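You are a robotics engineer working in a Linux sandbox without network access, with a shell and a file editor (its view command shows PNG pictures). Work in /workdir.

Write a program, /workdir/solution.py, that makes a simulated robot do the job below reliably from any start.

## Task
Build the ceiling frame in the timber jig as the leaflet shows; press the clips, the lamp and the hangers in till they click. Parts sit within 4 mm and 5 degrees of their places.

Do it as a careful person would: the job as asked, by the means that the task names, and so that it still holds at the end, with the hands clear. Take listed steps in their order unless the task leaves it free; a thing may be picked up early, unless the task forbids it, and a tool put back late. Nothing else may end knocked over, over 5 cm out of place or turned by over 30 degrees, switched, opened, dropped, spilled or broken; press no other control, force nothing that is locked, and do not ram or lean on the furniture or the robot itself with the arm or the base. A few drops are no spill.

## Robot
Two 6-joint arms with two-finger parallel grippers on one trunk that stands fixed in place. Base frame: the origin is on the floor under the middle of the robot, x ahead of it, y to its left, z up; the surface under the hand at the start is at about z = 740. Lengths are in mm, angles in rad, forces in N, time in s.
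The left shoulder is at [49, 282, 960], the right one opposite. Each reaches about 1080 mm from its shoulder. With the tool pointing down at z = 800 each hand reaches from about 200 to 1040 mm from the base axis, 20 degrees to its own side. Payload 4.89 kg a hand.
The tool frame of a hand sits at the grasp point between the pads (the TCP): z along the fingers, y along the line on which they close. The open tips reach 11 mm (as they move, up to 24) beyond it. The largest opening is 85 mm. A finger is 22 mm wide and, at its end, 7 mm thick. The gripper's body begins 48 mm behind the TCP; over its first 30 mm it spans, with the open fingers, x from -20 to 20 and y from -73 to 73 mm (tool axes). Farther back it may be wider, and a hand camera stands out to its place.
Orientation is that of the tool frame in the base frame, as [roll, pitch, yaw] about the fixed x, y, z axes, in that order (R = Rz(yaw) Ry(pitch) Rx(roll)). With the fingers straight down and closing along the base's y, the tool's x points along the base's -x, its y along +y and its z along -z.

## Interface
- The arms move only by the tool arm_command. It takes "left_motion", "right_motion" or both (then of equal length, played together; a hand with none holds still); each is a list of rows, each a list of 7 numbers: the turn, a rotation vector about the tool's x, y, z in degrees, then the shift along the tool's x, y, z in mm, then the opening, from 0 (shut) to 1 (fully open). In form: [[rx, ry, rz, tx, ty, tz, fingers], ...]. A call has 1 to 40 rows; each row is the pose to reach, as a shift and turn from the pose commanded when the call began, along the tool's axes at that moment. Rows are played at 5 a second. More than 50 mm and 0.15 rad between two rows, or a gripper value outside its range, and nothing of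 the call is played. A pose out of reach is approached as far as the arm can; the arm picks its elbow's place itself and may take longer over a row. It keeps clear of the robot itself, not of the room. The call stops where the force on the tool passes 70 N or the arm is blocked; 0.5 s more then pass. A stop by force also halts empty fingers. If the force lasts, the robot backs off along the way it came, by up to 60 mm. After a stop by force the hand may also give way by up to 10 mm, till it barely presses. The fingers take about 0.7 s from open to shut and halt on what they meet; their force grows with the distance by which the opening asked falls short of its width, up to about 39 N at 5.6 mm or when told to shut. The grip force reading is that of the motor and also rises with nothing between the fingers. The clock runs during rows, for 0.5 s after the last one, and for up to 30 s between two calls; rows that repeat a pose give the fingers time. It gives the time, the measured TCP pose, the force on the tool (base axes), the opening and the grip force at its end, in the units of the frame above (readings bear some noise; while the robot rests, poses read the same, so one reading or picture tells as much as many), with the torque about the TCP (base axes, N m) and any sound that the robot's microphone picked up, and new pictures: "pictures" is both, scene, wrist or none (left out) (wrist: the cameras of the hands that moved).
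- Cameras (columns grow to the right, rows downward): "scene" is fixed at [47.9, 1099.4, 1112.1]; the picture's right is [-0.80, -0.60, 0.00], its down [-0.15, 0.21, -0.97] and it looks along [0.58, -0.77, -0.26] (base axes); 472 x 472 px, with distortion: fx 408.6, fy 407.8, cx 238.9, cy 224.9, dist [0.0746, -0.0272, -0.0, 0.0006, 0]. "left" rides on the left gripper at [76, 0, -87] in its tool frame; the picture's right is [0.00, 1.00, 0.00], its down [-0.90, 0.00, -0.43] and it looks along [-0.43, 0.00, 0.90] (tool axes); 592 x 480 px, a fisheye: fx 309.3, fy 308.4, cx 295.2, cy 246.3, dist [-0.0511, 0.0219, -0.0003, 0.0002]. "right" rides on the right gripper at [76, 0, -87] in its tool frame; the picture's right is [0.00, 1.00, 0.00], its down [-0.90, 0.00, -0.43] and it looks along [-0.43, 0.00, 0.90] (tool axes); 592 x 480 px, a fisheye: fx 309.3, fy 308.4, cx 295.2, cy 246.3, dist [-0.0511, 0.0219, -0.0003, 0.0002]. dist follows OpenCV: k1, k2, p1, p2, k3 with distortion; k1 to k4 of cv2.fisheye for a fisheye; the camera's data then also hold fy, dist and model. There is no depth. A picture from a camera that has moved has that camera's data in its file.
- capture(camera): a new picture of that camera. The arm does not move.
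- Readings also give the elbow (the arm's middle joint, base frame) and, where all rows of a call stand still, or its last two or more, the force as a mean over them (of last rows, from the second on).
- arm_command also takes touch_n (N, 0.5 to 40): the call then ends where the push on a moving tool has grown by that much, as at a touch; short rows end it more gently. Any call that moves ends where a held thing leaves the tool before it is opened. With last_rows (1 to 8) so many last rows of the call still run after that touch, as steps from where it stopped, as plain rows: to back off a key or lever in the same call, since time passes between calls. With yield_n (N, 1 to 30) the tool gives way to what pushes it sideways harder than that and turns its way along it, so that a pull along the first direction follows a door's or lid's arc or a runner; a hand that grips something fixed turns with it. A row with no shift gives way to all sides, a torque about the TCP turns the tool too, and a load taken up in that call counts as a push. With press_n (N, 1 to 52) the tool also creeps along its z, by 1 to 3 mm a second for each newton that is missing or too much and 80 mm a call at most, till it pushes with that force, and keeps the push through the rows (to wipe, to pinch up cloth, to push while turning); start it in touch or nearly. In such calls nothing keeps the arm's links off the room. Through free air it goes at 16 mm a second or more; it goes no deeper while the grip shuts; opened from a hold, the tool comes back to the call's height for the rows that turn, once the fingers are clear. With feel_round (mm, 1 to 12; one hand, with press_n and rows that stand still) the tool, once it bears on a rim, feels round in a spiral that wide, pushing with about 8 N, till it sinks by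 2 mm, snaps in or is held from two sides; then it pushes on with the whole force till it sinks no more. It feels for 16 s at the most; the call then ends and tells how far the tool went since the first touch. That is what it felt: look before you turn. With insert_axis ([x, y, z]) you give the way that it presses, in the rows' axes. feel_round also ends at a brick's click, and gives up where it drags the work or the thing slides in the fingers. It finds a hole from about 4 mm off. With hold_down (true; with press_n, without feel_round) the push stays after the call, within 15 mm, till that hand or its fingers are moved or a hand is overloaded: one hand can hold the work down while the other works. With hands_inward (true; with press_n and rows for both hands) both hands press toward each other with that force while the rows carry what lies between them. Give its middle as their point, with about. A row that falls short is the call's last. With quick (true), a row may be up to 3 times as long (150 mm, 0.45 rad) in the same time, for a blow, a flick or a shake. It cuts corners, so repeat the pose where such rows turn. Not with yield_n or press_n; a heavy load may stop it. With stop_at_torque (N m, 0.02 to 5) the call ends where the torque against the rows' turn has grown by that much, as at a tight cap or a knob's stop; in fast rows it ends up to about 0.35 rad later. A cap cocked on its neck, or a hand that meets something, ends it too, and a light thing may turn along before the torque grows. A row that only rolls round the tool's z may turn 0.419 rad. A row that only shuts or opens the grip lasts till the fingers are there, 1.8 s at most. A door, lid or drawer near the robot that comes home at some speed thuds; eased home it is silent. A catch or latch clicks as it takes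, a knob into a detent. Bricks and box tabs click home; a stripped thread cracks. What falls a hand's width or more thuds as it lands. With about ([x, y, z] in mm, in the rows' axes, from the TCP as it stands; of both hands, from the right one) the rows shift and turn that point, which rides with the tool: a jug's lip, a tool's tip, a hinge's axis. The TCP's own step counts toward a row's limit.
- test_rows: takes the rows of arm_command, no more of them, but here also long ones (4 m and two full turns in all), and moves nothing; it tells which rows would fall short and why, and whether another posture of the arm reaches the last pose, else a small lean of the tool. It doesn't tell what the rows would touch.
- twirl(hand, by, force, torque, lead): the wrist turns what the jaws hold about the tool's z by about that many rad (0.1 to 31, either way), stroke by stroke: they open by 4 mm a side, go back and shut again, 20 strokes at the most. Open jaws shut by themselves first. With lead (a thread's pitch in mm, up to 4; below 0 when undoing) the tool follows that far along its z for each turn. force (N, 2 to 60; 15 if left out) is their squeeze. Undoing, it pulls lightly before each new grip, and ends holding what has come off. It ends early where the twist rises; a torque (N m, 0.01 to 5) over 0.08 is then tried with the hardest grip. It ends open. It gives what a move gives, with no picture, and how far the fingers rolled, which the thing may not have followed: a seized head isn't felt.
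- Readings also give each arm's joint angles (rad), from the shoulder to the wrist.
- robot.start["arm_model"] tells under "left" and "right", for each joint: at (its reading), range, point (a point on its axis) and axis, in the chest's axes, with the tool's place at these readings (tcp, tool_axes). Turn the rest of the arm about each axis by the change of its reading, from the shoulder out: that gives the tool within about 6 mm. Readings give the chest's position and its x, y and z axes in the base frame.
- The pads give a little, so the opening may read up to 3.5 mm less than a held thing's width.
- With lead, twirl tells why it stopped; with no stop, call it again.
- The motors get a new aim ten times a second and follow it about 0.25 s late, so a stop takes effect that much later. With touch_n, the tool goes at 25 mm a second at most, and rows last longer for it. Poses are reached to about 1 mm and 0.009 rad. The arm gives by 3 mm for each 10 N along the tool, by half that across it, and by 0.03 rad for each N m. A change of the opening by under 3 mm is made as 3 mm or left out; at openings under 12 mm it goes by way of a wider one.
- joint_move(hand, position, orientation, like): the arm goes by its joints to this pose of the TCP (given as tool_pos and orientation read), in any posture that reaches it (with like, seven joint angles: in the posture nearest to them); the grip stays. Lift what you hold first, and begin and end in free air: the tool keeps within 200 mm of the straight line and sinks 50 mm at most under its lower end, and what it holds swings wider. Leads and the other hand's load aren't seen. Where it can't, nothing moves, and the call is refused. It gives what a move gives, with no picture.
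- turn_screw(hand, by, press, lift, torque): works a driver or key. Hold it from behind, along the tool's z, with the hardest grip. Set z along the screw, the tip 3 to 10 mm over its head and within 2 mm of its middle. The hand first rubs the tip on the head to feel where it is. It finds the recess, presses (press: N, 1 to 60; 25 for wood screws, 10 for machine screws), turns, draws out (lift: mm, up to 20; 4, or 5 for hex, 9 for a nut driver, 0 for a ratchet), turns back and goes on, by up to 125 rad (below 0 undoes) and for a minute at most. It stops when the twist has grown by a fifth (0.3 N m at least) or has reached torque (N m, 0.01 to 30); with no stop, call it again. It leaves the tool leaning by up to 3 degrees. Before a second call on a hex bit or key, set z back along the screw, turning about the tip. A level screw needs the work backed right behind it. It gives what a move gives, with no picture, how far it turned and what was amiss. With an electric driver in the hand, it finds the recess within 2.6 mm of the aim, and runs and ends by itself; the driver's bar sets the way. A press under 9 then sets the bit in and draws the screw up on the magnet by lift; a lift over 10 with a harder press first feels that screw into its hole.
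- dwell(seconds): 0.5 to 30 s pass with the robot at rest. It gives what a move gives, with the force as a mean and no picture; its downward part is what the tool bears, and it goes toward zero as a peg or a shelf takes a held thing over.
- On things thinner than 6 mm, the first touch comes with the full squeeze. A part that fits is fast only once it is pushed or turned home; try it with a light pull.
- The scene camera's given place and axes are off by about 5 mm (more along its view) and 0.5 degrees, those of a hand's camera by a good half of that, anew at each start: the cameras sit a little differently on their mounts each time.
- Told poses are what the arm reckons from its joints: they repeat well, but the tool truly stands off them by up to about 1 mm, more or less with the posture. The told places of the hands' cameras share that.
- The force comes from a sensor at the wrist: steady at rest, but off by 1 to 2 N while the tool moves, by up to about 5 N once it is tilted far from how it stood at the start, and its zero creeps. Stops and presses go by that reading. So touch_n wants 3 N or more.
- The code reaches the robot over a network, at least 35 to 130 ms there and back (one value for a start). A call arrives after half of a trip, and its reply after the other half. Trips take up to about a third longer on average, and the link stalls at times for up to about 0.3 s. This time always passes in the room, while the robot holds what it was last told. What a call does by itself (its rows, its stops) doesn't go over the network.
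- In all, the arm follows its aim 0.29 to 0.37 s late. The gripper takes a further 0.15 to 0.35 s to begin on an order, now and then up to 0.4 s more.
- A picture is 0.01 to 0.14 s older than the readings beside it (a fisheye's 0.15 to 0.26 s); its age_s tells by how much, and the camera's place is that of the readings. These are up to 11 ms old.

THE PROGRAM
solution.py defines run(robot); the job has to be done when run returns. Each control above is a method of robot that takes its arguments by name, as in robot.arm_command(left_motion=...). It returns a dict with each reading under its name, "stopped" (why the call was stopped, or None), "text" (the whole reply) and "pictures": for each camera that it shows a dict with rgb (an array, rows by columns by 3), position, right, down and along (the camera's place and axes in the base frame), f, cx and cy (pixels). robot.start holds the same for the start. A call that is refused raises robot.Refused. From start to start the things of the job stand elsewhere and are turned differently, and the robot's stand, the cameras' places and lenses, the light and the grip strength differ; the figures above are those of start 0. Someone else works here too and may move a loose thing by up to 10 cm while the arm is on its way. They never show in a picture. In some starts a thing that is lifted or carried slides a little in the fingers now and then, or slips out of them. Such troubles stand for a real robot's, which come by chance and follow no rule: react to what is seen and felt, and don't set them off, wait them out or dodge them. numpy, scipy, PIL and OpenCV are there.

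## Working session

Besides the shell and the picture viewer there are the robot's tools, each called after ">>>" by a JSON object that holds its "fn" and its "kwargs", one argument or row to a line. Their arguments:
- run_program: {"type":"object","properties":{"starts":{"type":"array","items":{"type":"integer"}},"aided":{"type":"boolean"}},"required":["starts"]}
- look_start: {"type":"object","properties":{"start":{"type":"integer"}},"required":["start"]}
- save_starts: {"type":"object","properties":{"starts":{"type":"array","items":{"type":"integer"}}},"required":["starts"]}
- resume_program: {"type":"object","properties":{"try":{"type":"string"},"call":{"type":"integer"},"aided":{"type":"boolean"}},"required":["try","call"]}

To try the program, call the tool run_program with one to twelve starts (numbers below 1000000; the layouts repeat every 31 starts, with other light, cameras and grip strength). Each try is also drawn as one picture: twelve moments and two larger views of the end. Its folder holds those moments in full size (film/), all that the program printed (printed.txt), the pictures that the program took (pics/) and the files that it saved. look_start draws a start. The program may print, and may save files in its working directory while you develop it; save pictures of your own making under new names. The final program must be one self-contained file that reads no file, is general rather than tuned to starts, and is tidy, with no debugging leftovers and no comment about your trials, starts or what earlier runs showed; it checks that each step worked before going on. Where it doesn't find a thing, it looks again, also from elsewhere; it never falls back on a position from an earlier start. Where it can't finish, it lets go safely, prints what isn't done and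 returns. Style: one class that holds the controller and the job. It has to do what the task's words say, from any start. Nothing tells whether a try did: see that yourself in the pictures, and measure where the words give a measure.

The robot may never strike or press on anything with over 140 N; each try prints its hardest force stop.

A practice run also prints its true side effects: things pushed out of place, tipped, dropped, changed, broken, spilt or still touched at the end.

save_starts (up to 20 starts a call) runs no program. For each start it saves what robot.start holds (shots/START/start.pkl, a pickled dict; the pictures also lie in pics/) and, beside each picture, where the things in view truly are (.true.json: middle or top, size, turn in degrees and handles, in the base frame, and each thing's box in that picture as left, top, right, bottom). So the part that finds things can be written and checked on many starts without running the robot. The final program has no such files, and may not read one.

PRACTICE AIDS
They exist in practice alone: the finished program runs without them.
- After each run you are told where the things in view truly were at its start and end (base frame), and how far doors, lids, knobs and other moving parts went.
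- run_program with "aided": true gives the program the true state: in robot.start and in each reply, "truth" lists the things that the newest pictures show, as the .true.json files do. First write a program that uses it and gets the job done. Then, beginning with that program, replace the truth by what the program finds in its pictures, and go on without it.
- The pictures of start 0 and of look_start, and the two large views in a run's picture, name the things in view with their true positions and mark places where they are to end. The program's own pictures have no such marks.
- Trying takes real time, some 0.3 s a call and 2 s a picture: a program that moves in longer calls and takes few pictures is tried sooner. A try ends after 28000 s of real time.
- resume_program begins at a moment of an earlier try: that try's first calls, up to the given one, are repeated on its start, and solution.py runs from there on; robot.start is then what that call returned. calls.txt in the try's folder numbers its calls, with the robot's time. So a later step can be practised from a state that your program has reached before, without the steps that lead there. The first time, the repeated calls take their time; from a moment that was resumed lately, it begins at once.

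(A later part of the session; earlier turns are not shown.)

```bash
cd /workdir; cat src/d_vision.py
```

```text
# ---------------------------------------------------------------- pictures

COLOURS = {  # bounds of warmth, greenness and brightness
    "yellow": ((0.55, 9), (0.22, 0.9), (40, 300)), "blue": ((-9, -0.3), (-1, 0.4), (35, 300)),
    "green": ((-1, 0.3), (0.4, 9), (30, 300)), "steel": ((-0.15, 0.08), (-0.07, 0.07), (62, 300)),
    "white": ((-0.15, 0.13), (-0.07, 0.08), (160, 300)), "black": ((-0.3, 0.2), (-0.15, 0.15), (-50, 98)),
    "wood": ((0.24, 0.75), (0.02, 0.22), (50, 300)), "paper": ((-0.03, 0.2), (-0.03, 0.1), (95, 300)),
    "table": ((0.17, 0.7), (-0.2, 0.0), (45, 300))}
SHADES = list(COLOURS) + ["unseen"]
TABLE_HUE = np.array([0.40, -0.08])
CELL = 4.0


def hues(rgb):
    """Warmth and greenness of each pixel."""
    red, green, blue = np.log(cv2.GaussianBlur(np.float32(rgb), (0, 0), 0.8) + 4).transpose(2, 0, 1)
    return np.dstack([red - blue, 2 * green - red - blue])


def colour_cast(rgb):
    """A camera's cast, taken from the brown of the table top."""
    hue = hues(rgb)[(rgb.mean(axis=2) > 60) & (rgb.mean(axis=2) < 150)] - TABLE_HUE
    offset = np.zeros(2)
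    for _ in range(12):
        weights = np.exp(-(((hue - offset) / (0.1, 0.04)) ** 2).sum(axis=1))
        offset = weights @ hue / (weights.sum() + 1e-9)
    return offset


def project(view, points):
    """Pixels of points given in the fisheye camera's frame."""
    radius = np.hypot(points[..., 0], points[..., 1]) + 1e-9
    angle = np.arctan2(radius, points[..., 2])
    scale = angle * np.polyval(np.r_[view.dist[::-1], 1.0], angle * angle) / radius
    return points[..., :2] * scale[..., None] * view.focal + view.centre


def sample(image, pixels):
    pixels = np.float32(pixels)
    return cv2.remap(image, pixels[..., 0], pixels[..., 1], cv2.INTER_LINEAR)


def eye(view):
    return view.told @ nudge(view.camera.mount)


def footprint(view, pieces, pose):
    """The pixels that convex pieces cover."""
    mask = np.zeros(view.tone.shape[:2], np.uint8)
    for piece in pieces:
        corners = apply(inverse(eye(view)) @ pose, piece)
        points = (corners[:, None] + corners).reshape(-1, 3) / 2
        if (points[:, 2] > 1).any():
            cv2.fillConvexPoly(mask, cv2.convexHull(np.int32(project(view, points[points[:, 2] > 1]))), 1)
    return mask


def make_view(picture, camera, tool, opening):
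    """A wrist picture with its colours sorted and with a mask of what the gripper leaves free."""
    rgb = picture["rgb"]
    told = shift(*picture["position"])
    told[:3, :3] = Rotation.from_matrix(np.array([picture[axis] for axis in ("right", "down", "along")]).T).as_matrix()
    view = Record(camera=camera, told=told, tool=tool, dist=np.array(picture["dist"]),
                  focal=np.array([picture["f"], picture["fy"]]), centre=np.array([picture["cx"], picture["cy"]]),
                  tone=cv2.GaussianBlur(16 * np.sqrt(np.float32(rgb)), (0, 0), 0.7))
    features = np.dstack([hues(rgb) - np.float32(camera.cast), (view.tone ** 2).mean(axis=2) / 256])
    softness = np.float32([0.06, 0.05, 24])
    view.shades = np.zeros(rgb.shape[:2] + (len(SHADES),), np.float32)
    for k, bounds in enumerate(COLOURS.values()):
        low, high = np.float32(bounds).T
        view.shades[..., k] = np.clip(0.5 + np.minimum(features - low, high - features) / softness, 0, 1).min(axis=2)
    rows, columns = np.indices(rgb.shape[:2])
    blind = footprint(view, gripper_pieces(opening), tool) | (np.hypot(columns - view.centre[0], rows - view.centre[1]) > 325)
    view.free = np.float32(cv2.erode(1 - blind, np.ones((13, 13)), borderValue=0))
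    return view


# ---------------------------------------------------------------- fitting shapes to pictures

def centre(thing):
    return apply(thing.pose, thing.kind.middle)


def outline(body, point):
    """The edge samples of a shape that show from a point in its frame, the way across them and the colours beside."""
    facing = [np.einsum("ij,ij->i", side, point - body.points) > 0 for side in body.sides]
    sharp = np.einsum("ij,ij->i", *body.sides) < 0.85
    index = np.flatnonzero((facing[0] != facing[1]) | (facing[0] & sharp))
    sight = body.points[index] - point
    distance = np.linalg.norm(sight, axis=1)
    across = unit(np.cross(sight, body.along[index]))
    depth, face = np.array([cast(body, point, unit(sight + side * across)) for side in (-0.2, 0.2)]).transpose(1, 0, 2)
    face = face.astype(int)
    colours = np.where(np.isinf(depth), "unseen", body.colours[face])
    flush = (body.planes[face[0], :3] * body.planes[face[1], :3]).sum(axis=1) > 0.85
    seam = (depth.max(axis=0) < distance + 2.5) & (colours[0] == colours[1]) & flush
    shown = (depth.max(axis=0) > distance - 0.6) & ~seam
    shades = (colours[..., None] == np.array(SHADES)).argmax(axis=2).T
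    return index[shown], across[shown], shades[shown]


def edges(thing, view, others):
    """Where the edges of a thing should show, and by how many pixels they move per mm. None if they are out of sight."""
    camera, body = eye(view), thing.kind.body
    index, across, shades = outline(body, apply(inverse(thing.pose), camera[:3, 3]))
    to_camera = inverse(camera) @ thing.pose
    points = apply(to_camera, body.points[index])
    pixels = project(view, points)
    shown = sample(view.free, pixels[None])[0] > 0.99 if len(index) else np.zeros(0, bool)
    distance = np.linalg.norm(points, axis=1)
    for other in others:
        middle = apply(inverse(camera), centre(other))
        near = shown & (np.linalg.norm(np.cross(unit(points), middle), axis=1) < other.kind.radius)
        if other is not thing and near.any():
            frame = inverse(other.pose) @ camera
            shown[near] = cast(other.kind.body, frame[:3, 3], unit(points[near]) @ frame[:3, :3].T)[0] > distance[near]
    if shown.sum() < 8:
        return None
    points, pixels = points[shown], pixels[shown]
    flow = np.stack([project(view, points + 0.1 * step) - pixels for step in np.eye(3)], axis=2) / 0.1
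    tangent, sideways = [np.einsum("ijk,ik->ij", flow, way[shown] @ to_camera[:3, :3].T) for way in (body.along[index], across)]
    normals = unit(tangent[:, ::-1] * (1, -1))
    normals *= np.sign((normals * sideways).sum(axis=1))[:, None]
    return Record(view=view, points=apply(camera, points), pixels=pixels, normals=normals, shades=shades[shown],
                  gain=np.einsum("ij,ijk->ik", normals, flow) @ camera[:3, :3].T, share=shown.mean())


def slopes(seen, frame):
    """Pixels by which the edges move for each of the six numbers of a nudge in this frame."""
    gain = seen.gain @ frame[:3, :3]
    return np.c_[gain, np.radians(np.cross(apply(inverse(frame), seen.points), gain))]


def profiles(seen, offsets):
    """Contrast across each edge at these pixel offsets, and the share of the colours due on its two sides."""
    def line(aside):
        return seen.pixels[:, None] + (offsets + aside)[:, None] * seen.normals[:, None]
    contrast = np.linalg.norm(sample(seen.view.tone, line(0.75)) - sample(seen.view.tone, line(-0.75)), axis=2)
    sides = [np.take_along_axis(sample(seen.view.shades, line(aside)), seen.shades[:, None], axis=2) for aside in (-2, 2)]
    return contrast, sides[0], sides[1]


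def matches(seen, window):
    """The offset of the likeliest true edge near each drawn one, and whether there is any."""
    offsets = np.arange(-window - 0.2, window + 0.3, 0.2)
    contrast = profiles(seen, offsets)[0]
    peaks = (contrast[:, 1:-1] >= contrast[:, :-2]) & (contrast[:, 1:-1] >= contrast[:, 2:])
    strength = peaks * contrast[:, 1:-1] * np.exp(-(offsets[1:-1] / window) ** 2)
    return offsets[1:-1][strength.argmax(axis=1)], strength.max(axis=1) > 7


def move(group, frame, step):
    for thing in group:
        thing.pose = frame @ nudge(step) @ inverse(frame) @ thing.pose


def sightings(group, views, others):
    return [seen for seen in (edges(thing, view, others) for thing in group for view in views) if seen]


def search(group, views, others, frame, spread):
    """Try poses within the spread about the present one and keep that at which edges and colours agree best."""
    found = sightings(group, views, others)
    if not found:
        return
    motion = np.vstack([slopes(seen, frame) for seen in found]) * spread
    reach = int(np.clip(np.percentile(np.abs(motion).sum(axis=1), 90), 3, 80))
    response = []
    for seen in found:
        contrast, before, after = profiles(seen, np.arange(-reach, reach + 0.1, 0.5))
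        step = (before - after) @ (1, -1)
        response.append(np.tanh(contrast / 35) + 0.7 * step * (seen.shades[:, :1] != seen.shades[:, 1:]))
    keep = np.unique(np.linspace(0, len(motion) - 1, 700).astype(int))
    response, motion = np.vstack(response)[keep], motion[keep]
    response = np.pad(response - response.mean(axis=1, keepdims=True), ((0, 0), (1, 1)))
    chance = np.random.default_rng(0).uniform(-1, 1, (4, 1500, 6)) * (np.asarray(spread) > 0)
    best = np.zeros((1, 6))
    for width, steps in zip((1, 0.35, 0.15, 0.06), chance):
        trials = np.vstack([best, best[np.arange(len(steps)) % len(best)] + width * steps])
        smooth = ndimage.gaussian_filter1d(response, max(0.5, 0.15 * width * reach), axis=1)
        columns = np.clip(2 * (trials @ motion.T + reach) + 1.5, 0, response.shape[1] - 1).astype(int)
        scores = smooth[np.arange(len(motion)), columns].mean(axis=1) - 0.01 * (trials ** 2).sum(axis=1)
        best = trials[np.argsort(-scores)[:int(30 * width)]]
    move(group, frame, best[0] * spread)


def robust_step(design, misses, prior, pull=0.0):
    """Least squares that discounts outliers; prior holds the spread of each unknown, pull its expected value."""
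    step = np.zeros(design.shape[1])
    for width in (1.5, 1.0, 0.7, 0.5, 0.5):
        weighted = design.T / (1 + ((misses - design @ step) / width) ** 2)
        step = np.linalg.solve(weighted @ design + np.diag(prior ** -2.0), weighted @ misses + pull * prior ** -2.0)
    return step


def level_frame(thing):
    """Upright axes at a thing's middle, with x along its length."""
    return shift(*centre(thing)) @ turn("z", np.degrees(np.arctan2(thing.pose[1, 0], thing.pose[0, 0])))


def fit(group, views, others, spread, frame=None):
    """Move things as one, within a spread of mm and degrees in this frame, till they lie as the pictures show."""
    frame = level_frame(group[0]) if frame is None else frame
    spread = np.array(spread, float)
    for scale in (1.0, 0.35):
        search(group, views, others, frame, spread * scale)
    for window in (2.5, 1.8):
        rows = [(slopes(seen, frame), *matches(seen, window)) for seen in sightings(group, views, others)]
        if rows:
            design, misses, good = (np.concatenate(column) for column in zip(*rows))
            move(group, frame, robust_step(design[good], misses[good], 0.1 * spread + 1e-5))
    return agreement(group, views, others)


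def best_fit(thing, starts, views, others, spread, frame=None):
    """Fit a thing from several nudges of its pose and keep the result that agrees best."""
    pose, axes, results = thing.pose, level_frame(thing) if frame is None else frame, []
    for start in starts:
        thing.pose = pose
        move([thing], axes, start)
        results.append((fit([thing], views, others, spread, frame), thing.pose))
    seen, thing.pose = max(results, key=lambda result: result[0].score * min(result[0].share, 0.25))
    return seen


def level_spread(sort, distance):
    """The spread of a thing that may have slid so far on the table."""
    return distance, distance, 0, 0, 0, min(np.degrees(1.2 * distance / sort.radius), 25)


def agreement(group, views, others):
    """How well the pictures bear out a pose: the share of edges met, of colours met, and of the thing in sight."""
    found = sightings(group, views, others)
    if not found:
        return Record(edges=0.0, colours=0.0, share=0.0, score=0.0)
    met, due, shades = [], [], []
    for seen in found:
        misses, good = matches(seen, 2.0)
        met.append(good & (np.abs(misses) < 1.1))
        _, before, after = profiles(seen, np.zeros(1))
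        due.append(np.c_[before[:, 0, 0], after[:, 0, 1]])
        shades.append(seen.shades)
    due, shades = np.vstack(due), np.vstack(shades)
    groups = [due[shades == k] for k in range(len(COLOURS)) if (shades == k).any()]
    colours = np.exp(np.average([np.log(group.mean() + 0.02) for group in groups], weights=[len(group) ** 0.5 for group in groups]))
    met = np.concatenate(met).mean()
    return Record(edges=met, colours=colours, share=max(seen.share for seen in found), score=np.sqrt(met * colours))


def best_views(thing, views, count=3):
    """The views that show a thing nearest and least hidden."""
    def worth(view):
        points = apply(inverse(eye(view)) @ thing.pose, thing.kind.body.points[::7])
        return sample(view.free, project(view, points)[None]).mean() ** 2 / np.linalg.norm(points, axis=1).mean()
    return sorted(views, key=worth, reverse=True)[:count]


def sight_fingers(camera, views):
    """Correct a camera's place by the open fingers, which alone stay sharp in the mean of its pictures."""
    own = [view for view in views if view.camera is camera]
    view = Record(**vars(own[0]))
    view.tone, view.shades = np.mean([v.tone for v in own], axis=0), np.mean([v.shades for v in own], axis=0)
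    view.told, view.free = inverse(view.tool) @ view.told, np.ones_like(view.free)
    for spread in ((6, 6, 9, 0, 0, 0), (2, 2, 3, 0, 0, 0)):
        tips = Record(kind=FINGERTIPS, pose=np.eye(4))
        fit([tips], [view], [], spread, eye(view))
        camera.mount[:3] -= tips.pose[:3, 3] @ eye(view)[:3, :3]
    return view


def calibrate(things, views, finger_views):
    """Solve for how the cameras sit on their mounts together with the places of the things."""
    cameras = [view.camera for view in finger_views]
    tips = Record(kind=FINGERTIPS, pose=np.eye(4))
    for window in (4.0, 3.0, 2.0, 1.8):
        design, misses = [], []
        for k, thing in enumerate(things + [tips]):
            for seen in (sightings([tips], finger_views, []) if thing is tips
                         else sightings([thing], best_views(thing, views, 8), things)):
                offsets, good = matches(seen, window)
                rows = np.zeros((len(offsets), len(cameras) + len(things), 6))
                rows[:, [camera is seen.view.camera for camera in cameras].index(True)] = -slopes(seen, eye(seen.view))
                if thing is not tips:
                    rows[:, len(cameras) + k] = slopes(seen, shift(*centre(thing)))
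                copies = 6 if thing is tips else 1
                design += [rows[good].reshape(-1, rows[0].size)] * copies
                misses += [offsets[good]] * copies
        prior = np.r_[np.tile([0.6] * 3 + [0.06] * 3, len(cameras)), np.tile([1, 1, 1e-5, 1e-5, 1e-5, 1], len(things))]
        pull = np.r_[-np.concatenate([camera.mount for camera in cameras]), np.zeros(6 * len(things))]
        steps = robust_step(np.vstack(design), np.concatenate(misses), prior, pull).reshape(-1, 6)
        for camera, step in zip(cameras, steps):
            camera.mount = camera.mount + step
        for thing, step in zip(things, steps[len(cameras):]):
            move([thing], shift(*centre(thing)), step)


# ---------------------------------------------------------------- finding things on the table

def plan_view(views, low, high, known=()):
    """A function that gives the colours of a level plane over the table, blended from all views."""
    ground = np.stack(np.meshgrid(*[np.arange(a, b, CELL) for a, b in zip(low, high)], indexing="ij"), axis=2)
    sources = []
    for view in views:
        fresh = 1 - np.any([footprint(view, thing.kind.body.pieces, thing.pose) for thing in known], axis=0)
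        sources.append(np.dstack([view.shades[..., :-1] * np.float32(fresh * view.free)[..., None], view.free]))

    @functools.cache
    def layer(level):
        points = np.dstack([ground, np.full(ground.shape[:2], TABLE + 2 * CELL * level)])
        total = np.zeros(ground.shape[:2] + (len(SHADES),), np.float32)
        for view, source in zip(views, sources):
            local = apply(inverse(eye(view)), points)
            nearness = (400 / np.linalg.norm(local, axis=2)) ** 6
            total += sample(source, project(view, local)) * np.float32(nearness)[..., None]
        return np.ascontiguousarray((total / (total[..., -1:] + 1e-3)).transpose(2, 0, 1))
    return Record(ground=ground, layer=layer)


def stencil(sort, rest):
    """Weighted probes (x, y, level, colour, weight) for the look of a thing from above and for the ground around it."""
    corners = apply(rest, sort.body.corners)
    pitch = max(3.0, sort.radius / 18)
    axes = [np.arange(-a, a + 0.1, pitch) for a in np.abs(corners[:, :2]).max(axis=0) + max(13, 2.5 * pitch)]
    spots = np.stack(np.meshgrid(*axes), axis=2).reshape(-1, 2)
    depth, face = cast(sort.body, apply(inverse(rest), np.c_[spots, np.full(len(spots), TABLE + 400)]),
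                       np.tile(-rest[2, :3], (len(spots), 1)))
    colours = np.where(np.isinf(depth), "", sort.body.colours[face])
    levels = np.round(np.clip(400 - depth, 0, None) / (2 * CELL))
    probes = []
    usable = (levels < 16) & (colours != "unseen")
    groups = [(colour, colours == colour, (1.0, -0.8)) for colour in COLOURS if colour in colours]
    for colour, patch, weights in groups + [("table", np.isfinite(depth), (-0.4, 0.4))]:
        gap = cKDTree(spots[patch]).query(spots)[0]
        for chosen, weight in zip((patch, (gap > 3) & (gap < max(13, 2.5 * pitch))), weights):
            index = np.random.default_rng(0).permutation(np.flatnonzero(chosen & usable))[:60]
            probes += [(*spots[i], levels[i], SHADES.index(colour), weight * patch.sum() ** 0.3 / len(index)) for i in index]
    probes = np.array(probes)
    return probes / np.r_[1, 1, 1, 1, probes[:, 4].clip(0).sum()]


def candidates(sort, rest, plan, top, count):
    """The likeliest poses of a thing that lies this way."""
    probes, margin = stencil(sort, rest), int(1.3 * sort.radius / CELL) + 8
    rows, columns = plan.ground.shape[:2]
    planes = {(level, shade): np.pad(plan.layer(level)[int(shade)], margin) for level, shade in set(map(tuple, probes[:, 2:4]))}
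    yaws = sort.yaws
    scores = np.zeros((len(yaws), rows, columns), np.float32)
    for score, yaw in zip(scores, yaws):
        cells = np.round(probes[:, :2] @ turn("z", yaw)[:2, :2].T / CELL).astype(int) + margin
        for (i, j), (level, shade, weight) in zip(cells, probes[:, 2:]):
            score += np.float32(weight) * planes[level, shade][i:i + rows, j:j + columns]
    best, poses = scores.max(axis=0) * (beyond(top, plan.ground) < 0), []
    for _ in range(count):
        i, j = np.unravel_index(best.argmax(), best.shape)
        first = scores[:, i, j].argmax()
        second = np.where(np.abs(np.sin(np.radians(yaws - yaws[first]))) > 0.7, scores[:, i, j], 0).argmax()
        poses += [(scores[k, i, j], shift(*plan.ground[i, j]) @ turn("z", yaws[k]) @ rest) for k in (first, second)
                  if best[i, j] > 0.15 and scores[k, i, j] > 0.75 * best[i, j]]
        best[np.linalg.norm(plan.ground - plan.ground[i, j], axis=2) < 45] = 0
    return poses


def table_top(plan):
    """The outline of the table: the hull of the largest brown patch."""
    brown = ndimage.binary_opening(plan.layer(0)[SHADES.index("table")] > 0.6, iterations=3)
    labels = ndimage.label(ndimage.binary_dilation(brown, iterations=8))[0] * brown
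    patch = plan.ground[labels == np.bincount(labels[brown]).argmax()]
    return ConvexHull(cv2.boxPoints(cv2.minAreaRect(np.float32(patch)))).equations


def beyond(top, points):
    """How far points lie outside the table's outline."""
    return (np.asarray(points)[..., :2] @ top[:, :2].T + top[:, 2]).max(axis=-1)


def overlaps(thing, other):
    """Whether much of a thing lies within the bounds of another."""
    points, corners = apply(inverse(other.pose) @ thing.pose, thing.kind.body.points), other.kind.body.corners
    return ((points > corners.min(axis=0) - 3) & (points < corners.max(axis=0) + 3)).all(axis=1).mean() > 0.3


def find(sort, count, rests, plan, top, views, known):
    """Up to so many things of a sort that lie on the table and are not known yet."""
    guesses = [guess for rest in rests for guess in candidates(sort, rest, plan, top, count + 1)]
    fitted = []
    for likeness, pose in sorted(guesses, key=lambda guess: -guess[0])[:2 * (count + len(rests))]:
        thing = Record(kind=sort, pose=pose, place=None)
        if not any(overlaps(thing, other) for other in known):
            seen = fit([thing], best_views(thing, views), known, level_spread(sort, 12))
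            thing.score = seen.score ** 0.7 * likeness ** 0.3 * min(seen.share / 0.5, 1)
            if seen.edges > 0.5 and thing.score > 0.38:
                fitted.append(thing)
    found = []
    for thing in sorted(fitted, key=lambda thing: -thing.score):
        if not any(overlaps(thing, other) for other in known + found):
            found.append(thing)
    for thing in found[:count] if sort.doubt else []:
        starts = [(x, 0, 0, 0, 0, 0) for x in range(-sort.doubt, sort.doubt + 1, 22)]
        best_fit(thing, starts, best_views(thing, views, 4), known + found, level_spread(sort, 12))
    return found[:count]
```

```bash
cd /workdir; cat src/e_plan.py; cat hooks.py mk.py
```

```text
# ---------------------------------------------------------------- planning

HOVER = 55.0  # the hand looks at a part from this far above its grasp


def raised(poses, height):
    return shift(z=height) @ poses


def backed(tools, distance):
    """Tool poses drawn back as nearly upward as the jaws allow."""
    jaws = tools[..., :3, 1]
    result = tools.copy()
    result[..., :3, 3] += distance * unit(UP - jaws * jaws[..., 2:])
    return result


def clearance(hand, poses, balls, things):
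    """For each tool pose, the least gap between the balls or the arm and any thing; -1 if out of reach or in the table."""
    poses = np.reshape(poses, (-1, 4, 4))
    _, allowed, skeleton = posture(hand, poses)
    points = np.concatenate([balls[:, :3] @ poses[:, :3, :3].transpose(0, 2, 1) + poses[:, None, :3, 3], skeleton], axis=1)
    radii = np.broadcast_to(np.r_[balls[:, 3], np.full(skeleton.shape[1], 60.0)], points.shape[:2])
    allowed &= ((points[..., 2] - radii).min(axis=1) > TABLE + 3) & (np.linalg.norm(skeleton[:, :5, :2], axis=2) > 260).all(axis=1)
    gaps = np.full(points.shape[:2], 30.0)
    for thing in things:
        local, corners = apply(inverse(thing.pose), points), thing.kind.bulk.corners
        reach = radii + thing.kind.berth
        near = np.maximum(corners.min(axis=0) - local, local - corners.max(axis=0)).max(axis=2) < reach + 30
        if near.any():
            gaps[near] = np.minimum(gaps[near], distances(thing.kind, local[near]) - reach[near])
    return np.where(allowed, gaps.min(axis=1), -1.0)


def between(hand, start, end, stride):
    """Poses from start to end on a straight line, turning the way that the arm's joints allow."""
    first, last = posture(hand, [start, end])[0]
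    change = last - first
    swing = np.abs(change[[0, 4, 5]]).sum() + abs(change[1] + change[2] - change[3])
    by_joints = apart(start, end)[1] > 20 or abs(change[5]) > 2
    turning = swing if by_joints else np.radians(apart(start, end)[1])
    count = int(max(np.linalg.norm(end[:3, 3] - start[:3, 3]) / stride, turning / 0.13)) + 1
    poses = []
    for share in np.arange(1, count + 1) / count:
        pose = tool_axes(hand, first + change * share) if by_joints else start @ nudge(as_nudge(inverse(start) @ end) * share)
        pose[:3, 3] = start[:3, 3] + (end[:3, 3] - start[:3, 3]) * share
        poses.append(pose)
    return poses


def halfway(hand, start, end, share, position):
    """A pose at this position that has made a share of the turn from start to end."""
    first, last = posture(hand, [start, end])[0]
    return shift(*position) @ tool_axes(hand, first + (last - first) * share)


def route(hand, start, end, balls, things, stride):
    """A free way between two poses: straight if possible, else over or round what is in the way. None if there is none."""
    a, b = start[:3, 3], end[:3, 3]
    ways = [[]] + [[raised(start, max(top - a[2], 0)), raised(end, max(top - b[2], 0))]
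                   for top in max(a[2], b[2]) + np.array([0, 25, 50, 90, 140, 220])]
    chance = np.random.default_rng(0)
    home = SHOULDER * (1, 1 if hand == "left" else -1, 1) + (450, 0, 0)
    for _ in range(150):
        shares = np.sort(chance.choice([0, 0.5, 1], 2))
        spots = [spot + (home - spot) * chance.uniform(0, 0.7) * (1, chance.uniform(), 0) + chance.uniform(-1, 1, 3) * (30, 60, 0)
                 + UP * chance.choice([0, 30, 60, 120, 200]) for spot in (a, b)]
        ways.append([halfway(hand, start, end, share, spot) for share, spot in zip(shares, spots)])

    def length(way):
        return np.linalg.norm(np.diff([pose[:3, 3] for pose in [start, *way, end]], axis=0) * (1, 1, 1.5), axis=1).sum()
    ends = clearance(hand, [start, end], balls, things).clip(0)
    for margin in (18.0, 6.0):
        for way in sorted(ways, key=length):
            stops = [start, *way, end]
            poses = np.array([pose for here, there in zip(stops, stops[1:]) if max(apart(here, there)) > 0.01
                              for pose in between(hand, here, there, stride)] or [end])
            if posture(hand, poses)[1].all():
                needed = np.min([gap - 1 + 0.15 * np.linalg.norm(poses[:, :3, 3] - spot, axis=1)
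                                 for gap, spot in zip(ends, (a, b))], axis=0).clip(None, margin)
                if all((clearance(hand, poses[k::3], balls, things) >= needed[k::3]).all() for k in range(min(3, len(poses)))):
                    return list(poses)
    return None


def strain(hand, tools):
    """How awkward tool poses are for an arm; inf if out of reach, on the spot or hovering, or if far from level."""
    flat = tools.reshape(-1, 4, 4)
    cost = np.where((np.abs(flat[:, 2, 1]) < 0.72) & (flat[:, 2, 2] < -0.2), 0.0, np.inf)
    usable = flat[cost == 0]
    extra = (np.degrees(np.arccos(-usable[:, 2, 2].clip(-1, 1))) / 40) ** 2 + 18 * np.abs(usable[:, 2, 1])
    for height in (0, HOVER + 15):
        joints = posture(hand, backed(usable, height))[0]
        slack = np.minimum(joints - JOINT_LOW, JOINT_HIGH - joints).min(axis=1)
        extra += np.where(slack > 0.08, 0.05 / slack.clip(0.08), np.inf)
    cost[cost == 0] = extra
    return cost.reshape(tools.shape[:-2])


def access(hand, tool, width, things, extras=(24, 14, 9)):
    """The cost of coming down to a grasp between other things, and the opening that leaves the most room."""
    poses = np.array([backed(tool, height) for height in (0, 12, 28, HOVER)])
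    best = (np.inf, width + extras[-1])
    if clearance(hand, poses, hand_balls(round(width)), things).min() > 1:
        for extra in extras:
            opening = min(round(width + extra), FULL_OPENING)
            gap = min(clearance(hand, poses, hand_balls(opening), things).min(), (opening - width) * 0.75)
            if gap > 1:
                best = min(best, (12 / gap, opening))
            if gap > 8:
                break
    return best


def cheapest(costs, check, limit=60):
    """The entry of a cost table that is least once the slow, further cost of check(index) is added."""
    best = (np.inf, None)
    for flat in np.argsort(costs, axis=None)[:limit]:
        index = np.unravel_index(flat, costs.shape)
        if costs[index] + 2.5 >= best[0]:
            break
        total = costs[index] + check(index)
        if total < best[0]:
            best = (total, index)
    return best


def transfer(part, start, ends, things, barred=()):
    """The best way to take a part from a pose to one of some poses with one grasp, or None."""
    grasps = part.kind.grasps
    holds = np.array([grasp.pose for grasp in grasps])
    others = [thing for thing in things if thing is not part]
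    costs = np.array([strain(hand, start @ holds) + [grasp.cost for grasp in grasps] for hand in HANDS])
    for index in barred:
        costs[index] = np.inf
    usable = np.flatnonzero(np.isfinite(costs).any(axis=0))
    costs = costs[:, None, usable] + [strain(hand, ends[:, None] @ holds[usable]) for hand in HANDS]

    @functools.cache
    def pick(side, k):
        return access(HANDS[side], start @ holds[k], grasps[k].width, others)[0]

    def check(index):
        side, end, k = index[0], index[1], usable[index[2]]
        if np.isinf(pick(side, k)):
            return np.inf
        return pick(side, k) + access(HANDS[side], ends[end] @ holds[k], grasps[k].width, others, (14, 9))[0]
    cost, index = cheapest(costs, check, 400)
    if index is None:
        return None
    key = (index[0], usable[index[2]])
    return Record(cost=cost, part=part, hand=HANDS[key[0]], grasp=grasps[key[1]], end=ends[index[1]], key=key)


def free_spots(part, things, top, count=8):
    """Open places on the table for setting a part down, the best for both arms first."""
    spots = np.array([(x, y, TABLE + 10) for x in range(350, 1000, 30) for y in range(-450, 700, 30)], float)
    gaps = np.min([distances(thing.kind, apply(inverse(thing.pose), spots)) for thing in things if thing is not part], axis=0)
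    gaps = np.minimum(gaps, -beyond(top, spots)) - min(part.kind.radius, 65)
    reach = np.hypot(spots[:, 0] - SHOULDER[0], np.abs(spots[:, 1]) + SHOULDER[1])
    costs = np.where(gaps > 5, (reach - 700).clip(0) / 50 + (60 - gaps).clip(0) / 12, np.inf)
    chosen = []
    while len(chosen) < count and np.isfinite(costs.min()):
        chosen.append(spots[costs.argmin()])
        costs[np.linalg.norm(spots - chosen[-1], axis=1) < 80] = np.inf
    return chosen


def rests_at(part, spot, things, top):
    """The poses in which a part can be set down at a spot."""
    sort = part.kind
    rests = sort.rests[:1] + [rest for rest in sort.rests[1:] if np.abs(rest[2, :3]).max() > 0.999]
    poses = []
    for rest, yaw in itertools.product(rests, range(0, 360, 30)):
        pose = shift(*spot[:2]) @ turn("z", yaw) @ rest
        points = apply(pose, sort.bulk.points)
        if beyond(top, points).max() < -15 and all(distances(thing.kind, apply(inverse(thing.pose), points)).min() > 12
                                                   for thing in things if thing is not part):
            poses.append(pose)
    return np.array(poses).reshape(-1, 4, 4)


def relay(part, seat, things, top, barred=()):
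    """The first of two transfers that bring a part to its seat by way of a spot on the table, or None."""
    best = None
    holds = np.array([grasp.pose for grasp in part.kind.grasps])
    ends = seat @ part.kind.twins
    seating = [strain(hand, ends[:, None] @ holds).min(axis=0) for hand in HANDS]
    taking = [strain(hand, part.pose @ holds) for hand in HANDS]
    for spot in free_spots(part, things, top):
        poses = rests_at(part, spot, things, top)
        there = np.array([strain(hand, poses[:, None] @ holds) for hand in HANDS])
        rough = sum((there + np.array(other)[:, None]).min(axis=(0, 2), initial=np.inf) for other in (taking, seating))
        for k in np.argsort(rough)[:min(5, np.isfinite(rough).sum())]:
            first = transfer(part, part.pose, poses[k:k + 1], things, barred)
            second = first and transfer(part, poses[k], ends, things)
            if second and (best is None or first.cost + second.cost < best.cost):
                first.cost += second.cost
                best = first
        if best and best.cost < 16:
            break
    return best

# ---- dev hooks
import pickle as _pk, traceback as _tb, copy as _cp
np.set_printoptions(precision=1,suppress=True,linewidth=200)
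_F=FrameBuilder;_log=open('log.txt','w');_n=[0,0]
def _w(*a): print(*[round(float(x),2) if isinstance(x,(float,np.floating)) else x for x in a],file=_log,flush=True)
_F.note=lambda s,*a:_w('   *',*a)
_KN={id(k):k.name for k in (JIG,LEAFLET,LONG,BLUE,CLIP,BRACKET,LAMP,HANGER)}
def _state(s):
    return dict(things=[(t.kind.name,t.pose,t.place) for t in s.things],top=s.top,cams=_cp.deepcopy(s.cameras),jaws=dict(s.jaws),
      held=s.held and ([t is s.held.part for t in s.things].index(True),s.held.offset))
class _R:
    def __init__(s,r): s.r=r;s.start=r.start;s.Refused=r.Refused;s.b=None
    def arm_command(s,**k):
        h='left' if 'left_motion' in k else 'right';rows=k[h+'_motion'];_n[1]+=1
        r=s.r.arm_command(**k)
        ex={a:b for a,b in r.items() if not a.startswith(('left','right','chest','stopped')) and a not in('text','pictures','truth','stopped','time')}
        _w(f'  #{_n[1]} t{r["time"]:.0f}',h[0],len(rows),{a:b for a,b in k.items() if 'motion' not in a} or '',np.array(r[h+'_tool_pos']),'F',np.array(r[h+'_ft_force']),'w',r[h+'_grip_width'],(r['stopped'] or '').replace('the force on the tool changed by as much as was asked','touch').replace('stopped in ','').split(';')[0][:70],ex or '')
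        return r
    def capture(s,camera):
        r=s.r.capture(camera=camera);_n[1]+=1;p=dict(r['pictures'][camera]);p['rgb']=cv2.imencode('.png',p['rgb'])[1]
        _pk.dump(dict(pic=p,hand=camera,tool=s.b.tool(camera),w=s.b.width(camera),state=_state(s.b),call=_n[1]),open(f'v{_n[0]:03d}.pkl','wb'));_w(f'  #{_n[1]} pic',_n[0]);_n[0]+=1
        return r
def _wrap(name,show):
    f=getattr(_F,name)
    def g(s,*a,**k):
        r=f(s,*a,**k);show(s,r,*a);return r
    setattr(_F,name,g)
def _tilt(T): return round(np.degrees(np.arccos(np.clip(-T[2,2],-1,1))))
def _chosen(s,p,step,place,*a):
    _pk.dump(_state(s),open(f'state{_n[1]:03d}.pkl','wb'))
    _w('==',step.kind.name,place[:2,3],p and f'{"direct" if p.direct else "RELAY"} {p.hand} cost {p.cost:.1f} from {centre(p.part)} to {p.end[:3,3]} tilt {_tilt(p.part.pose@p.grasp.pose)},{_tilt(p.end@p.grasp.pose)}')
_wrap('choose',_chosen)
_wrap('relocate',lambda s,r,h,p:_w('   relocated',centre(p),p.pose[2,:3]))
_wrap('survey',lambda s,r:_w('   survey',len(r),[(t.kind.name[:4],centre(t).round().tolist()) for t in s.things if t.place is None]))
_wrap('find_all',lambda s,r:[_w('mount',h,np.array2string(c.mount,precision=2)) for h,c in s.cameras.items()]+[_w(t.kind.name,centre(t),t.score) for t in s.things])
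_fit=fit
def fit(group,views,others,spread,frame=None):
    thing=group[0];P=thing.pose;F=level_frame(thing) if frame is None else frame;r=_fit(group,views,others,spread,frame)
    if len(views)==1: _w('     fit',thing.kind.name[:6],as_nudge(inverse(F)@thing.pose@inverse(P)@F),'e%.2f c%.2f sh%.2f'%(r.edges,r.colours,r.share))
    return r
_print=print
def print(*a,**k):
    _print(*a,**k) if k else _print('#%d'%_n[1],*a)
    if not k: _print('!!',*a,file=_log,flush=True)
def run(robot):
    r=_R(robot)
    if RESUME: r.start=dict(r.start,pictures={h:dict(rgb=np.full((9,9,3),100,np.uint8)) for h in HANDS})
    b=r.b=_F(r)
    try:
        if RESUME:
            st=_pk.load(open(RESUME,'rb'));K={k.name:k for k in (JIG,LEAFLET,LONG,BLUE,CLIP,BRACKET,LAMP,HANGER)};_n[1]=int(RESUME[-7:-4])
            b.things=[Record(kind=K[n],pose=p,place=pl,score=1.) for n,p,pl in st['things']];b.jig=b.things[0];b.top=st['top'];b.cameras=st['cams'];b.jaws=st['jaws']
            b.find_all=lambda:None;f=b.fill
            b.fill=lambda step,place:any(t.kind is step.kind and t.place is not None and np.abs(t.place-place)[:3,3].max()<5 for t in b.things) or f(step,place)
        b.build()
    except Exception: print(_tb.format_exc()[-900:])
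import glob,sys
s=''.join(open(f).read() for f in sorted(glob.glob('/workdir/src/[a-z]_*.py')))
if len(sys.argv)>1: s+='\nRESUME=%r\n'%(sys.argv[2] if len(sys.argv)>2 else None)+open('/workdir/hooks.py').read()
open('/workdir/solution.py','w').write(s)
```

```bash
cd /workdir; cat src/f_job.py
```

```text
# ---------------------------------------------------------------- the controller and the job

HIGH = 1060.0
SURVEYS = [{"left": [(520, 250, 0), (560, 560, 0), (790, 560, -75), (790, 230, 75)],
            "right": [(520, -380, 0), (560, -80, 0), (790, -100, -75), (790, -380, 75)]},
           {"left": [(650, 100, 60), (680, 400, -50), (650, 680, 40), (830, 400, 0)],
            "right": [(650, 50, -60), (680, -250, 50), (650, -550, -40), (830, -250, 0)]}]
PARKED = {"left": shift(400, 620, HIGH) @ DOWN, "right": shift(400, -620, HIGH) @ DOWN}
TRIES = [(0, 0), (0, 0), (2, 0), (-2, 0), (0, 2), (0, -2)]  # offsets from the seat, till a part goes home
HARDEST_PUSH = 32.0


class FrameBuilder:
    """Builds the ceiling frame. A step that goes wrong raises RuntimeError; the builder looks again and retries."""

    def __init__(self, robot):
        self.robot, self.reading = robot, robot.start
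        self.cameras = {hand: Record(mount=np.zeros(6), cast=colour_cast(robot.start["pictures"][hand]["rgb"]))
                        for hand in HANDS}
        self.jaws = dict.fromkeys(HANDS, FULL_OPENING)
        self.things, self.fingers, self.clicked = [], [], False
        self.jig = self.top = self.held = None

    # ------------------------------------------------------------ moving and looking

    def tool(self, hand):
        pose = shift(*self.reading[f"{hand}_tool_pos"])
        pose[:3, :3] = Rotation.from_euler("xyz", self.reading[f"{hand}_orientation"]).as_matrix()
        return pose

    def width(self, hand):
        return float(np.clip(self.reading[f"{hand}_grip_width"], 0, FULL_OPENING))

    def play(self, hand, poses, **options):
        """Move through tool poses. Returns why the arm stopped short, or None."""
        for first in range(0, len(poses), 38):
            steps = [as_nudge(inverse(self.tool(hand)) @ pose) for pose in poses[first:first + 38]]
            rows = [[*map(float, step[[3, 4, 5, 0, 1, 2]]), self.jaws[hand] / FULL_OPENING] for step in steps]
            try:
                self.reading = self.robot.arm_command(**{f"{hand}_motion": rows}, **options)
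            except self.robot.Refused as refusal:
                raise RuntimeError(f"the move was refused: {refusal}") from refusal
            self.clicked |= any(sound in str(self.reading.get("heard")) for sound in ("snap", "click"))
            if self.held and self.held.hand == hand:
                self.held.part.pose = self.tool(hand) @ self.held.offset
                if self.width(hand) < 15:
                    self.held = None
                    raise RuntimeError("the part slipped out of the fingers")
            if self.reading["stopped"]:
                return self.reading["stopped"]
        return None

    def line(self, hand, goal, stride=30.0, **options):
        return self.play(hand, between(hand, self.tool(hand), goal, stride), **options)

    def rise(self, hand, height, stride=30.0, **options):
        return self.line(hand, raised(self.tool(hand), height), stride, **options)

    def grip(self, hand, opening):
        self.jaws[hand] = min(opening, FULL_OPENING)
        self.play(hand, [self.tool(hand)])

    def others(self, part):
        return [thing for thing in self.things if thing is not part]

    def travel(self, hand, goal):
        """Go to a pose by a free way and come to rest there."""
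        balls, things = hand_balls(round(max(self.jaws[hand], self.width(hand)))), self.things
        if self.held and self.held.hand == hand:
            load = apply(self.held.offset, self.held.part.kind.bulk.points)
            balls, things = np.vstack([balls, np.c_[load, np.zeros(len(load))]]), self.others(self.held.part)
        poses = route(hand, self.tool(hand), goal, balls, things, 30.0 if self.held else 45.0)
        if poses is None:
            raise RuntimeError("no free way")
        stopped = self.play(hand, poses + [goal] * 2)
        if stopped or apart(self.tool(hand), goal)[0] > 8:
            raise RuntimeError(stopped or "the arm fell short")

    def look(self, hand):
        picture = self.robot.capture(camera=hand)["pictures"][hand]
        return make_view(picture, self.cameras[hand], self.tool(hand), self.width(hand))

    def park(self, hand):
        if apart(self.tool(hand), PARKED[hand])[0] > 20:
            self.travel(hand, PARKED[hand])

    def lookout(self, hand, spot, yaw):
        """Take a picture of a spot from near by, with the hand turned by about so many degrees."""
        shoulder = SHOULDER * (1, 1 if hand == "left" else -1, 1)
        heading = np.degrees(np.arctan2(*(spot - shoulder)[1::-1]))
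        poses = np.array([shift(*spot) @ turn("z", heading) @ turn("y", -lean) @ shift(z=distance)
                          @ turn("z", yaw) @ DOWN for lean in (0, 15, 30, 45, 60) for distance in (160, 210, 280)])
        free = clearance(hand, poses, hand_balls(FULL_OPENING), self.things) > 25
        if not free.any():
            raise RuntimeError("no view of that spot")
        self.jaws[hand] = FULL_OPENING
        self.travel(hand, poses[free.argmax()])
        return self.look(hand)

    # ------------------------------------------------------------ finding the things

    def missing(self, sort):
        return sort.count - sum(thing.kind is sort for thing in self.things)

    def survey(self):
        """Look over the whole table, if need be from a second set of places, and find the things not yet known."""
        for hand in HANDS:
            if self.jig:
                self.park(hand)
            else:
                self.rise(hand, HIGH - self.tool(hand)[2, 3])
        views, fixed = [], list(self.things)
        for stations in SURVEYS:
            for hand in HANDS:
                self.jaws[hand] = FULL_OPENING
                for x, y, yaw in stations[hand]:
                    self.travel(hand, shift(x, y, HIGH) @ turn("z", yaw) @ DOWN)
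                    views.append(self.look(hand))
                self.park(hand)
            if not self.jig:
                self.fingers = [sight_fingers(camera, views) for camera in self.cameras.values()]
            plan = plan_view(views, (250, -800), (1500, 1000), fixed)
            self.top, self.things = table_top(plan) if self.top is None else self.top, list(fixed)
            for usual in (True, False):
                for sort in filter(self.missing, SORTS):
                    rests = sort.rests[:1] if usual else sort.rests
                    self.things += find(sort, self.missing(sort), rests, plan, self.top, views, self.things)
            if not any(map(self.missing, SORTS)):
                break
        return views

    def find_all(self):
        views = self.survey()
        if any(map(self.missing, SORTS)):
            raise RuntimeError("not found: " + ", ".join(sort.name for sort in filter(self.missing, SORTS)))
        self.jig = self.things[0]
        firm = [thing for thing in self.things if thing.kind is not LEAFLET and thing.kind is not LAMP]
        calibrate(firm, views, self.fingers)

    def find_loose(self):
        """Forget where the loose parts were and search the table for them anew."""
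        self.things = [thing for thing in self.things if thing.place is not None or not thing.kind.grasps]
        self.survey()

    def relocate(self, hand, part):
        """Find a part again that is not where it was."""
        spot, others = np.r_[centre(part)[:2], TABLE + 30], self.others(part)
        views = [self.lookout(hand, spot, yaw) for yaw in (-35, 35)]
        plan = plan_view(views, spot[:2] - 240, spot[:2] + 240, others)
        found = find(part.kind, 1, part.kind.rests, plan, self.top, views, others)
        if found:
            part.pose = found[0].pose
        else:
            self.find_loose()

    def jig_in_view(self, view):
        """The jig's pose as this picture shows it, with all that is seated in it."""
        built = [Record(kind=thing.kind, pose=thing.pose) for thing in self.things
                 if thing is self.jig or thing.place is not None]
        others = built + ([self.held.part] if self.held else [])
        seen = fit(built, [view], others, (3, 3, 2, 0.3, 0.3, 0.5), shift(*view.tool[:3, 3]))
        return built[0].pose if seen.edges > 0.45 else self.jig.pose

    # ------------------------------------------------------------ handling a part

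    def take(self, plan):
        hand, part, grasp = plan.hand, plan.part, plan.grasp
        self.park(HANDS[hand == "left"])
        self.jaws[hand] = access(hand, part.pose @ grasp.pose, grasp.width, self.others(part))[1]
        self.travel(hand, backed(part.pose @ grasp.pose, HOVER))
        seen = fit([part], [self.look(hand)], self.things, level_spread(part.kind, 13))
        if seen.edges < 0.55 or seen.score < 0.45:
            raise RuntimeError("the part is not where it was")
        tool = part.pose @ grasp.pose
        cost, self.jaws[hand] = access(hand, tool, grasp.width, self.others(part))
        if np.isinf(cost):
            raise RuntimeError("no room for the fingers")
        self.line(hand, backed(tool, HOVER - 10))
        if self.line(hand, tool, 10.0, touch_n=6) and apart(self.tool(hand), tool)[0] > 4:
            raise RuntimeError("the fingers met something")
        self.grip(hand, 0)
        if abs(self.width(hand) - grasp.width) > 4:
            raise RuntimeError("the grasp missed")
        self.held = Record(part=part, hand=hand, offset=inverse(self.tool(hand)) @ part.pose, origin=part.pose)
        if self.rise(hand, 50):
            raise RuntimeError("the lift was stopped")
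        self.fit_in_hand(hand, self.look(hand))

    def fit_in_hand(self, hand, view):
        """See how the part lies in the fingers now."""
        part, tool = self.held.part, self.tool(hand)
        pads = tool @ shift(z=tip_reach(self.width(hand)) - BITE)
        seen = fit([part], [view], [], (8, 1.5, 8, 1.5, 10, 3), pads)
        if seen.edges < 0.7:
            starts = [(x, 0, z, 0, 0, 0) for x, z in ((0, 0), (12, 0), (-12, 0), (0, 12))]
            starts += [(0, 0, 0, 0, swing, 0) for swing in (-18, 18, -36, 36)]
            seen = best_fit(part, starts, [view], [], (8, 1.5, 8, 1.5, 10, 3), pads)
        if seen.edges < 0.5:
            part.pose = tool @ self.held.offset
            raise RuntimeError("the part is not in the fingers as it should be")
        self.held.offset = inverse(tool) @ part.pose

    def hover(self, hand, pose, height):
        """Bring the held part over a pose, allowing for any slide in the fingers. Returns a picture from there."""
        for _ in range(3):
            self.travel(hand, raised(pose @ inverse(self.held.offset), height))
            view = self.look(hand)
            self.fit_in_hand(hand, view)
            distance, angle = apart(self.held.part.pose, raised(pose, height))
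            if distance < 8 and angle < 4:
                break
        opening = min(round(self.width(hand) + 8), FULL_OPENING)
        if clearance(hand, pose @ inverse(self.held.offset), hand_balls(opening), self.others(self.held.part))[0] < 0:
            raise RuntimeError("no room for the hand with this hold")
        return view

    def let_go(self, hand):
        self.held = None
        self.grip(hand, self.width(hand) + 10)
        self.line(hand, backed(self.tool(hand), HOVER))

    def lay_down(self, hand, pose):
        """Lower the held part to a pose, till it is borne, and let go."""
        tool = pose @ inverse(self.held.offset)
        self.line(hand, raised(tool, 18))
        self.line(hand, raised(tool, -8), 4.0, touch_n=4)
        self.let_go(hand)

    def press(self, hand, tool):
        """Push the held part down till it clicks or the push is as hard as it may be, then ease off."""
        idle, aim = self.reading[f"{hand}_ft_force"][2], self.tool(hand)[2, 3]
        for depth in (aim - tool[2, 3] + 9, 4, 4, 4, 4, 4):
            self.rise(hand, -depth, 2.0)
            aim -= depth
            if self.clicked or self.reading[f"{hand}_ft_force"][2] - idle > HARDEST_PUSH:
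                break
        self.rise(hand, self.tool(hand)[2, 3] - aim, 4.0)

    def lower(self, hand, tool, step):
        """Lower the held part into its seat. Returns whether it went home."""
        self.clicked = False
        self.line(hand, raised(tool, step.entry + 14), 10.0)
        self.line(hand, raised(tool, step.entry + 3), 5.0, touch_n=6)
        for force in (6, 13):
            self.line(hand, raised(tool, -5), 3.0, touch_n=force)
            height = self.tool(hand)[2, 3] - tool[2, 3]
            self.note("touch", (self.tool(hand) - tool)[:3, 3])
            if height < (9 if step.clicks else 2.5):
                if step.clicks and not self.clicked:
                    self.press(hand, tool)
                return self.clicked or not step.clicks
        return False

    def insert(self, plan, step):
        hand, part = plan.hand, plan.part
        place = inverse(self.jig.pose) @ plan.end
        for offset in TRIES:
            jig = self.jig_in_view(self.hover(hand, plan.end, step.entry + 24))
            tool = jig @ shift(*offset) @ place @ inverse(self.held.offset)
            if self.lower(hand, tool, step):
                break
            self.line(hand, raised(tool, step.entry + 10), 5.0)
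        else:
            raise RuntimeError("the part does not go home")
        self.let_go(hand)
        self.play(hand, [self.tool(hand)] * 2)
        view = self.look(hand)
        jig = self.jig_in_view(view)
        part.pose = jig @ place
        seen = fit([part], [view], self.things, (5, 5, 0, 0, 0, 4))
        distance, angle = apart(jig @ place, part.pose)
        self.note("seated", as_nudge(inverse(jig @ place) @ part.pose), seen.edges)
        part.pose = self.jig.pose @ (place if step.clicks else inverse(jig) @ part.pose)
        if not step.clicks and (distance > 3 or angle > 3 or seen.edges < 0.5):
            raise RuntimeError("the part does not sit in its place")
        part.place = place

    def note(self, *words):
        pass

    def free_hand(self, hand):
        """Put back what the hand holds, open it and draw it clear."""
        if self.held:
            origin = self.held.origin
            self.travel(hand, raised(origin @ inverse(self.held.offset), 50))
            self.lay_down(hand, origin)
        else:
            self.grip(hand, max(self.jaws[hand], self.width(hand) + 10))
            self.line(hand, backed(self.tool(hand), 40))

    # ------------------------------------------------------------ the job

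    def choose(self, step, place, barred):
        """Which part to take for a place and how: straight there if possible, else to a spot for a new grasp."""
        seat = self.jig.pose @ place
        parts = [thing for thing in self.things if thing.kind is step.kind and thing.place is None]
        for direct in (True, False):
            plans = [transfer(part, part.pose, seat @ step.kind.twins, self.things, barred) if direct
                     else relay(part, seat, self.things, self.top, barred) for part in parts]
            if any(plans):
                plan = min(filter(None, plans), key=lambda plan: plan.cost)
                plan.direct = direct
                return plan
        return None

    def fill(self, step, place):
        """Seat one part."""
        failed = []
        for _ in range(12):
            plan = self.choose(step, place, [key for key in failed if failed.count(key) > 1])
            if plan is None:
                if None in failed:
                    break
                failed = [None]
                self.find_loose()
                continue
            try:
                self.take(plan)
                if plan.direct:
                    return self.insert(plan, step)
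                self.hover(plan.hand, plan.end, 40)
                self.lay_down(plan.hand, plan.end)
            except RuntimeError as trouble:
                print(f"{step.kind.name}: {trouble}; looking again")
                failed.append(plan.key)
                try:
                    self.free_hand(plan.hand)
                except RuntimeError:
                    self.free_hand(plan.hand)
                self.relocate(plan.hand, plan.part)
        raise RuntimeError(f"a {step.kind.name} could not be seated")

    def build(self):
        to_do = [(step, place) for step in STEPS for place in step.places]
        try:
            self.find_all()
            while to_do:
                self.fill(*to_do[0])
                to_do.pop(0)
        except RuntimeError as trouble:
            print(f"Stopped: {trouble}. Not done:", ", ".join(step.kind.name for step, _ in to_do))
        for hand in HANDS:
            self.park(hand)


def run(robot):
    FrameBuilder(robot).build()
```

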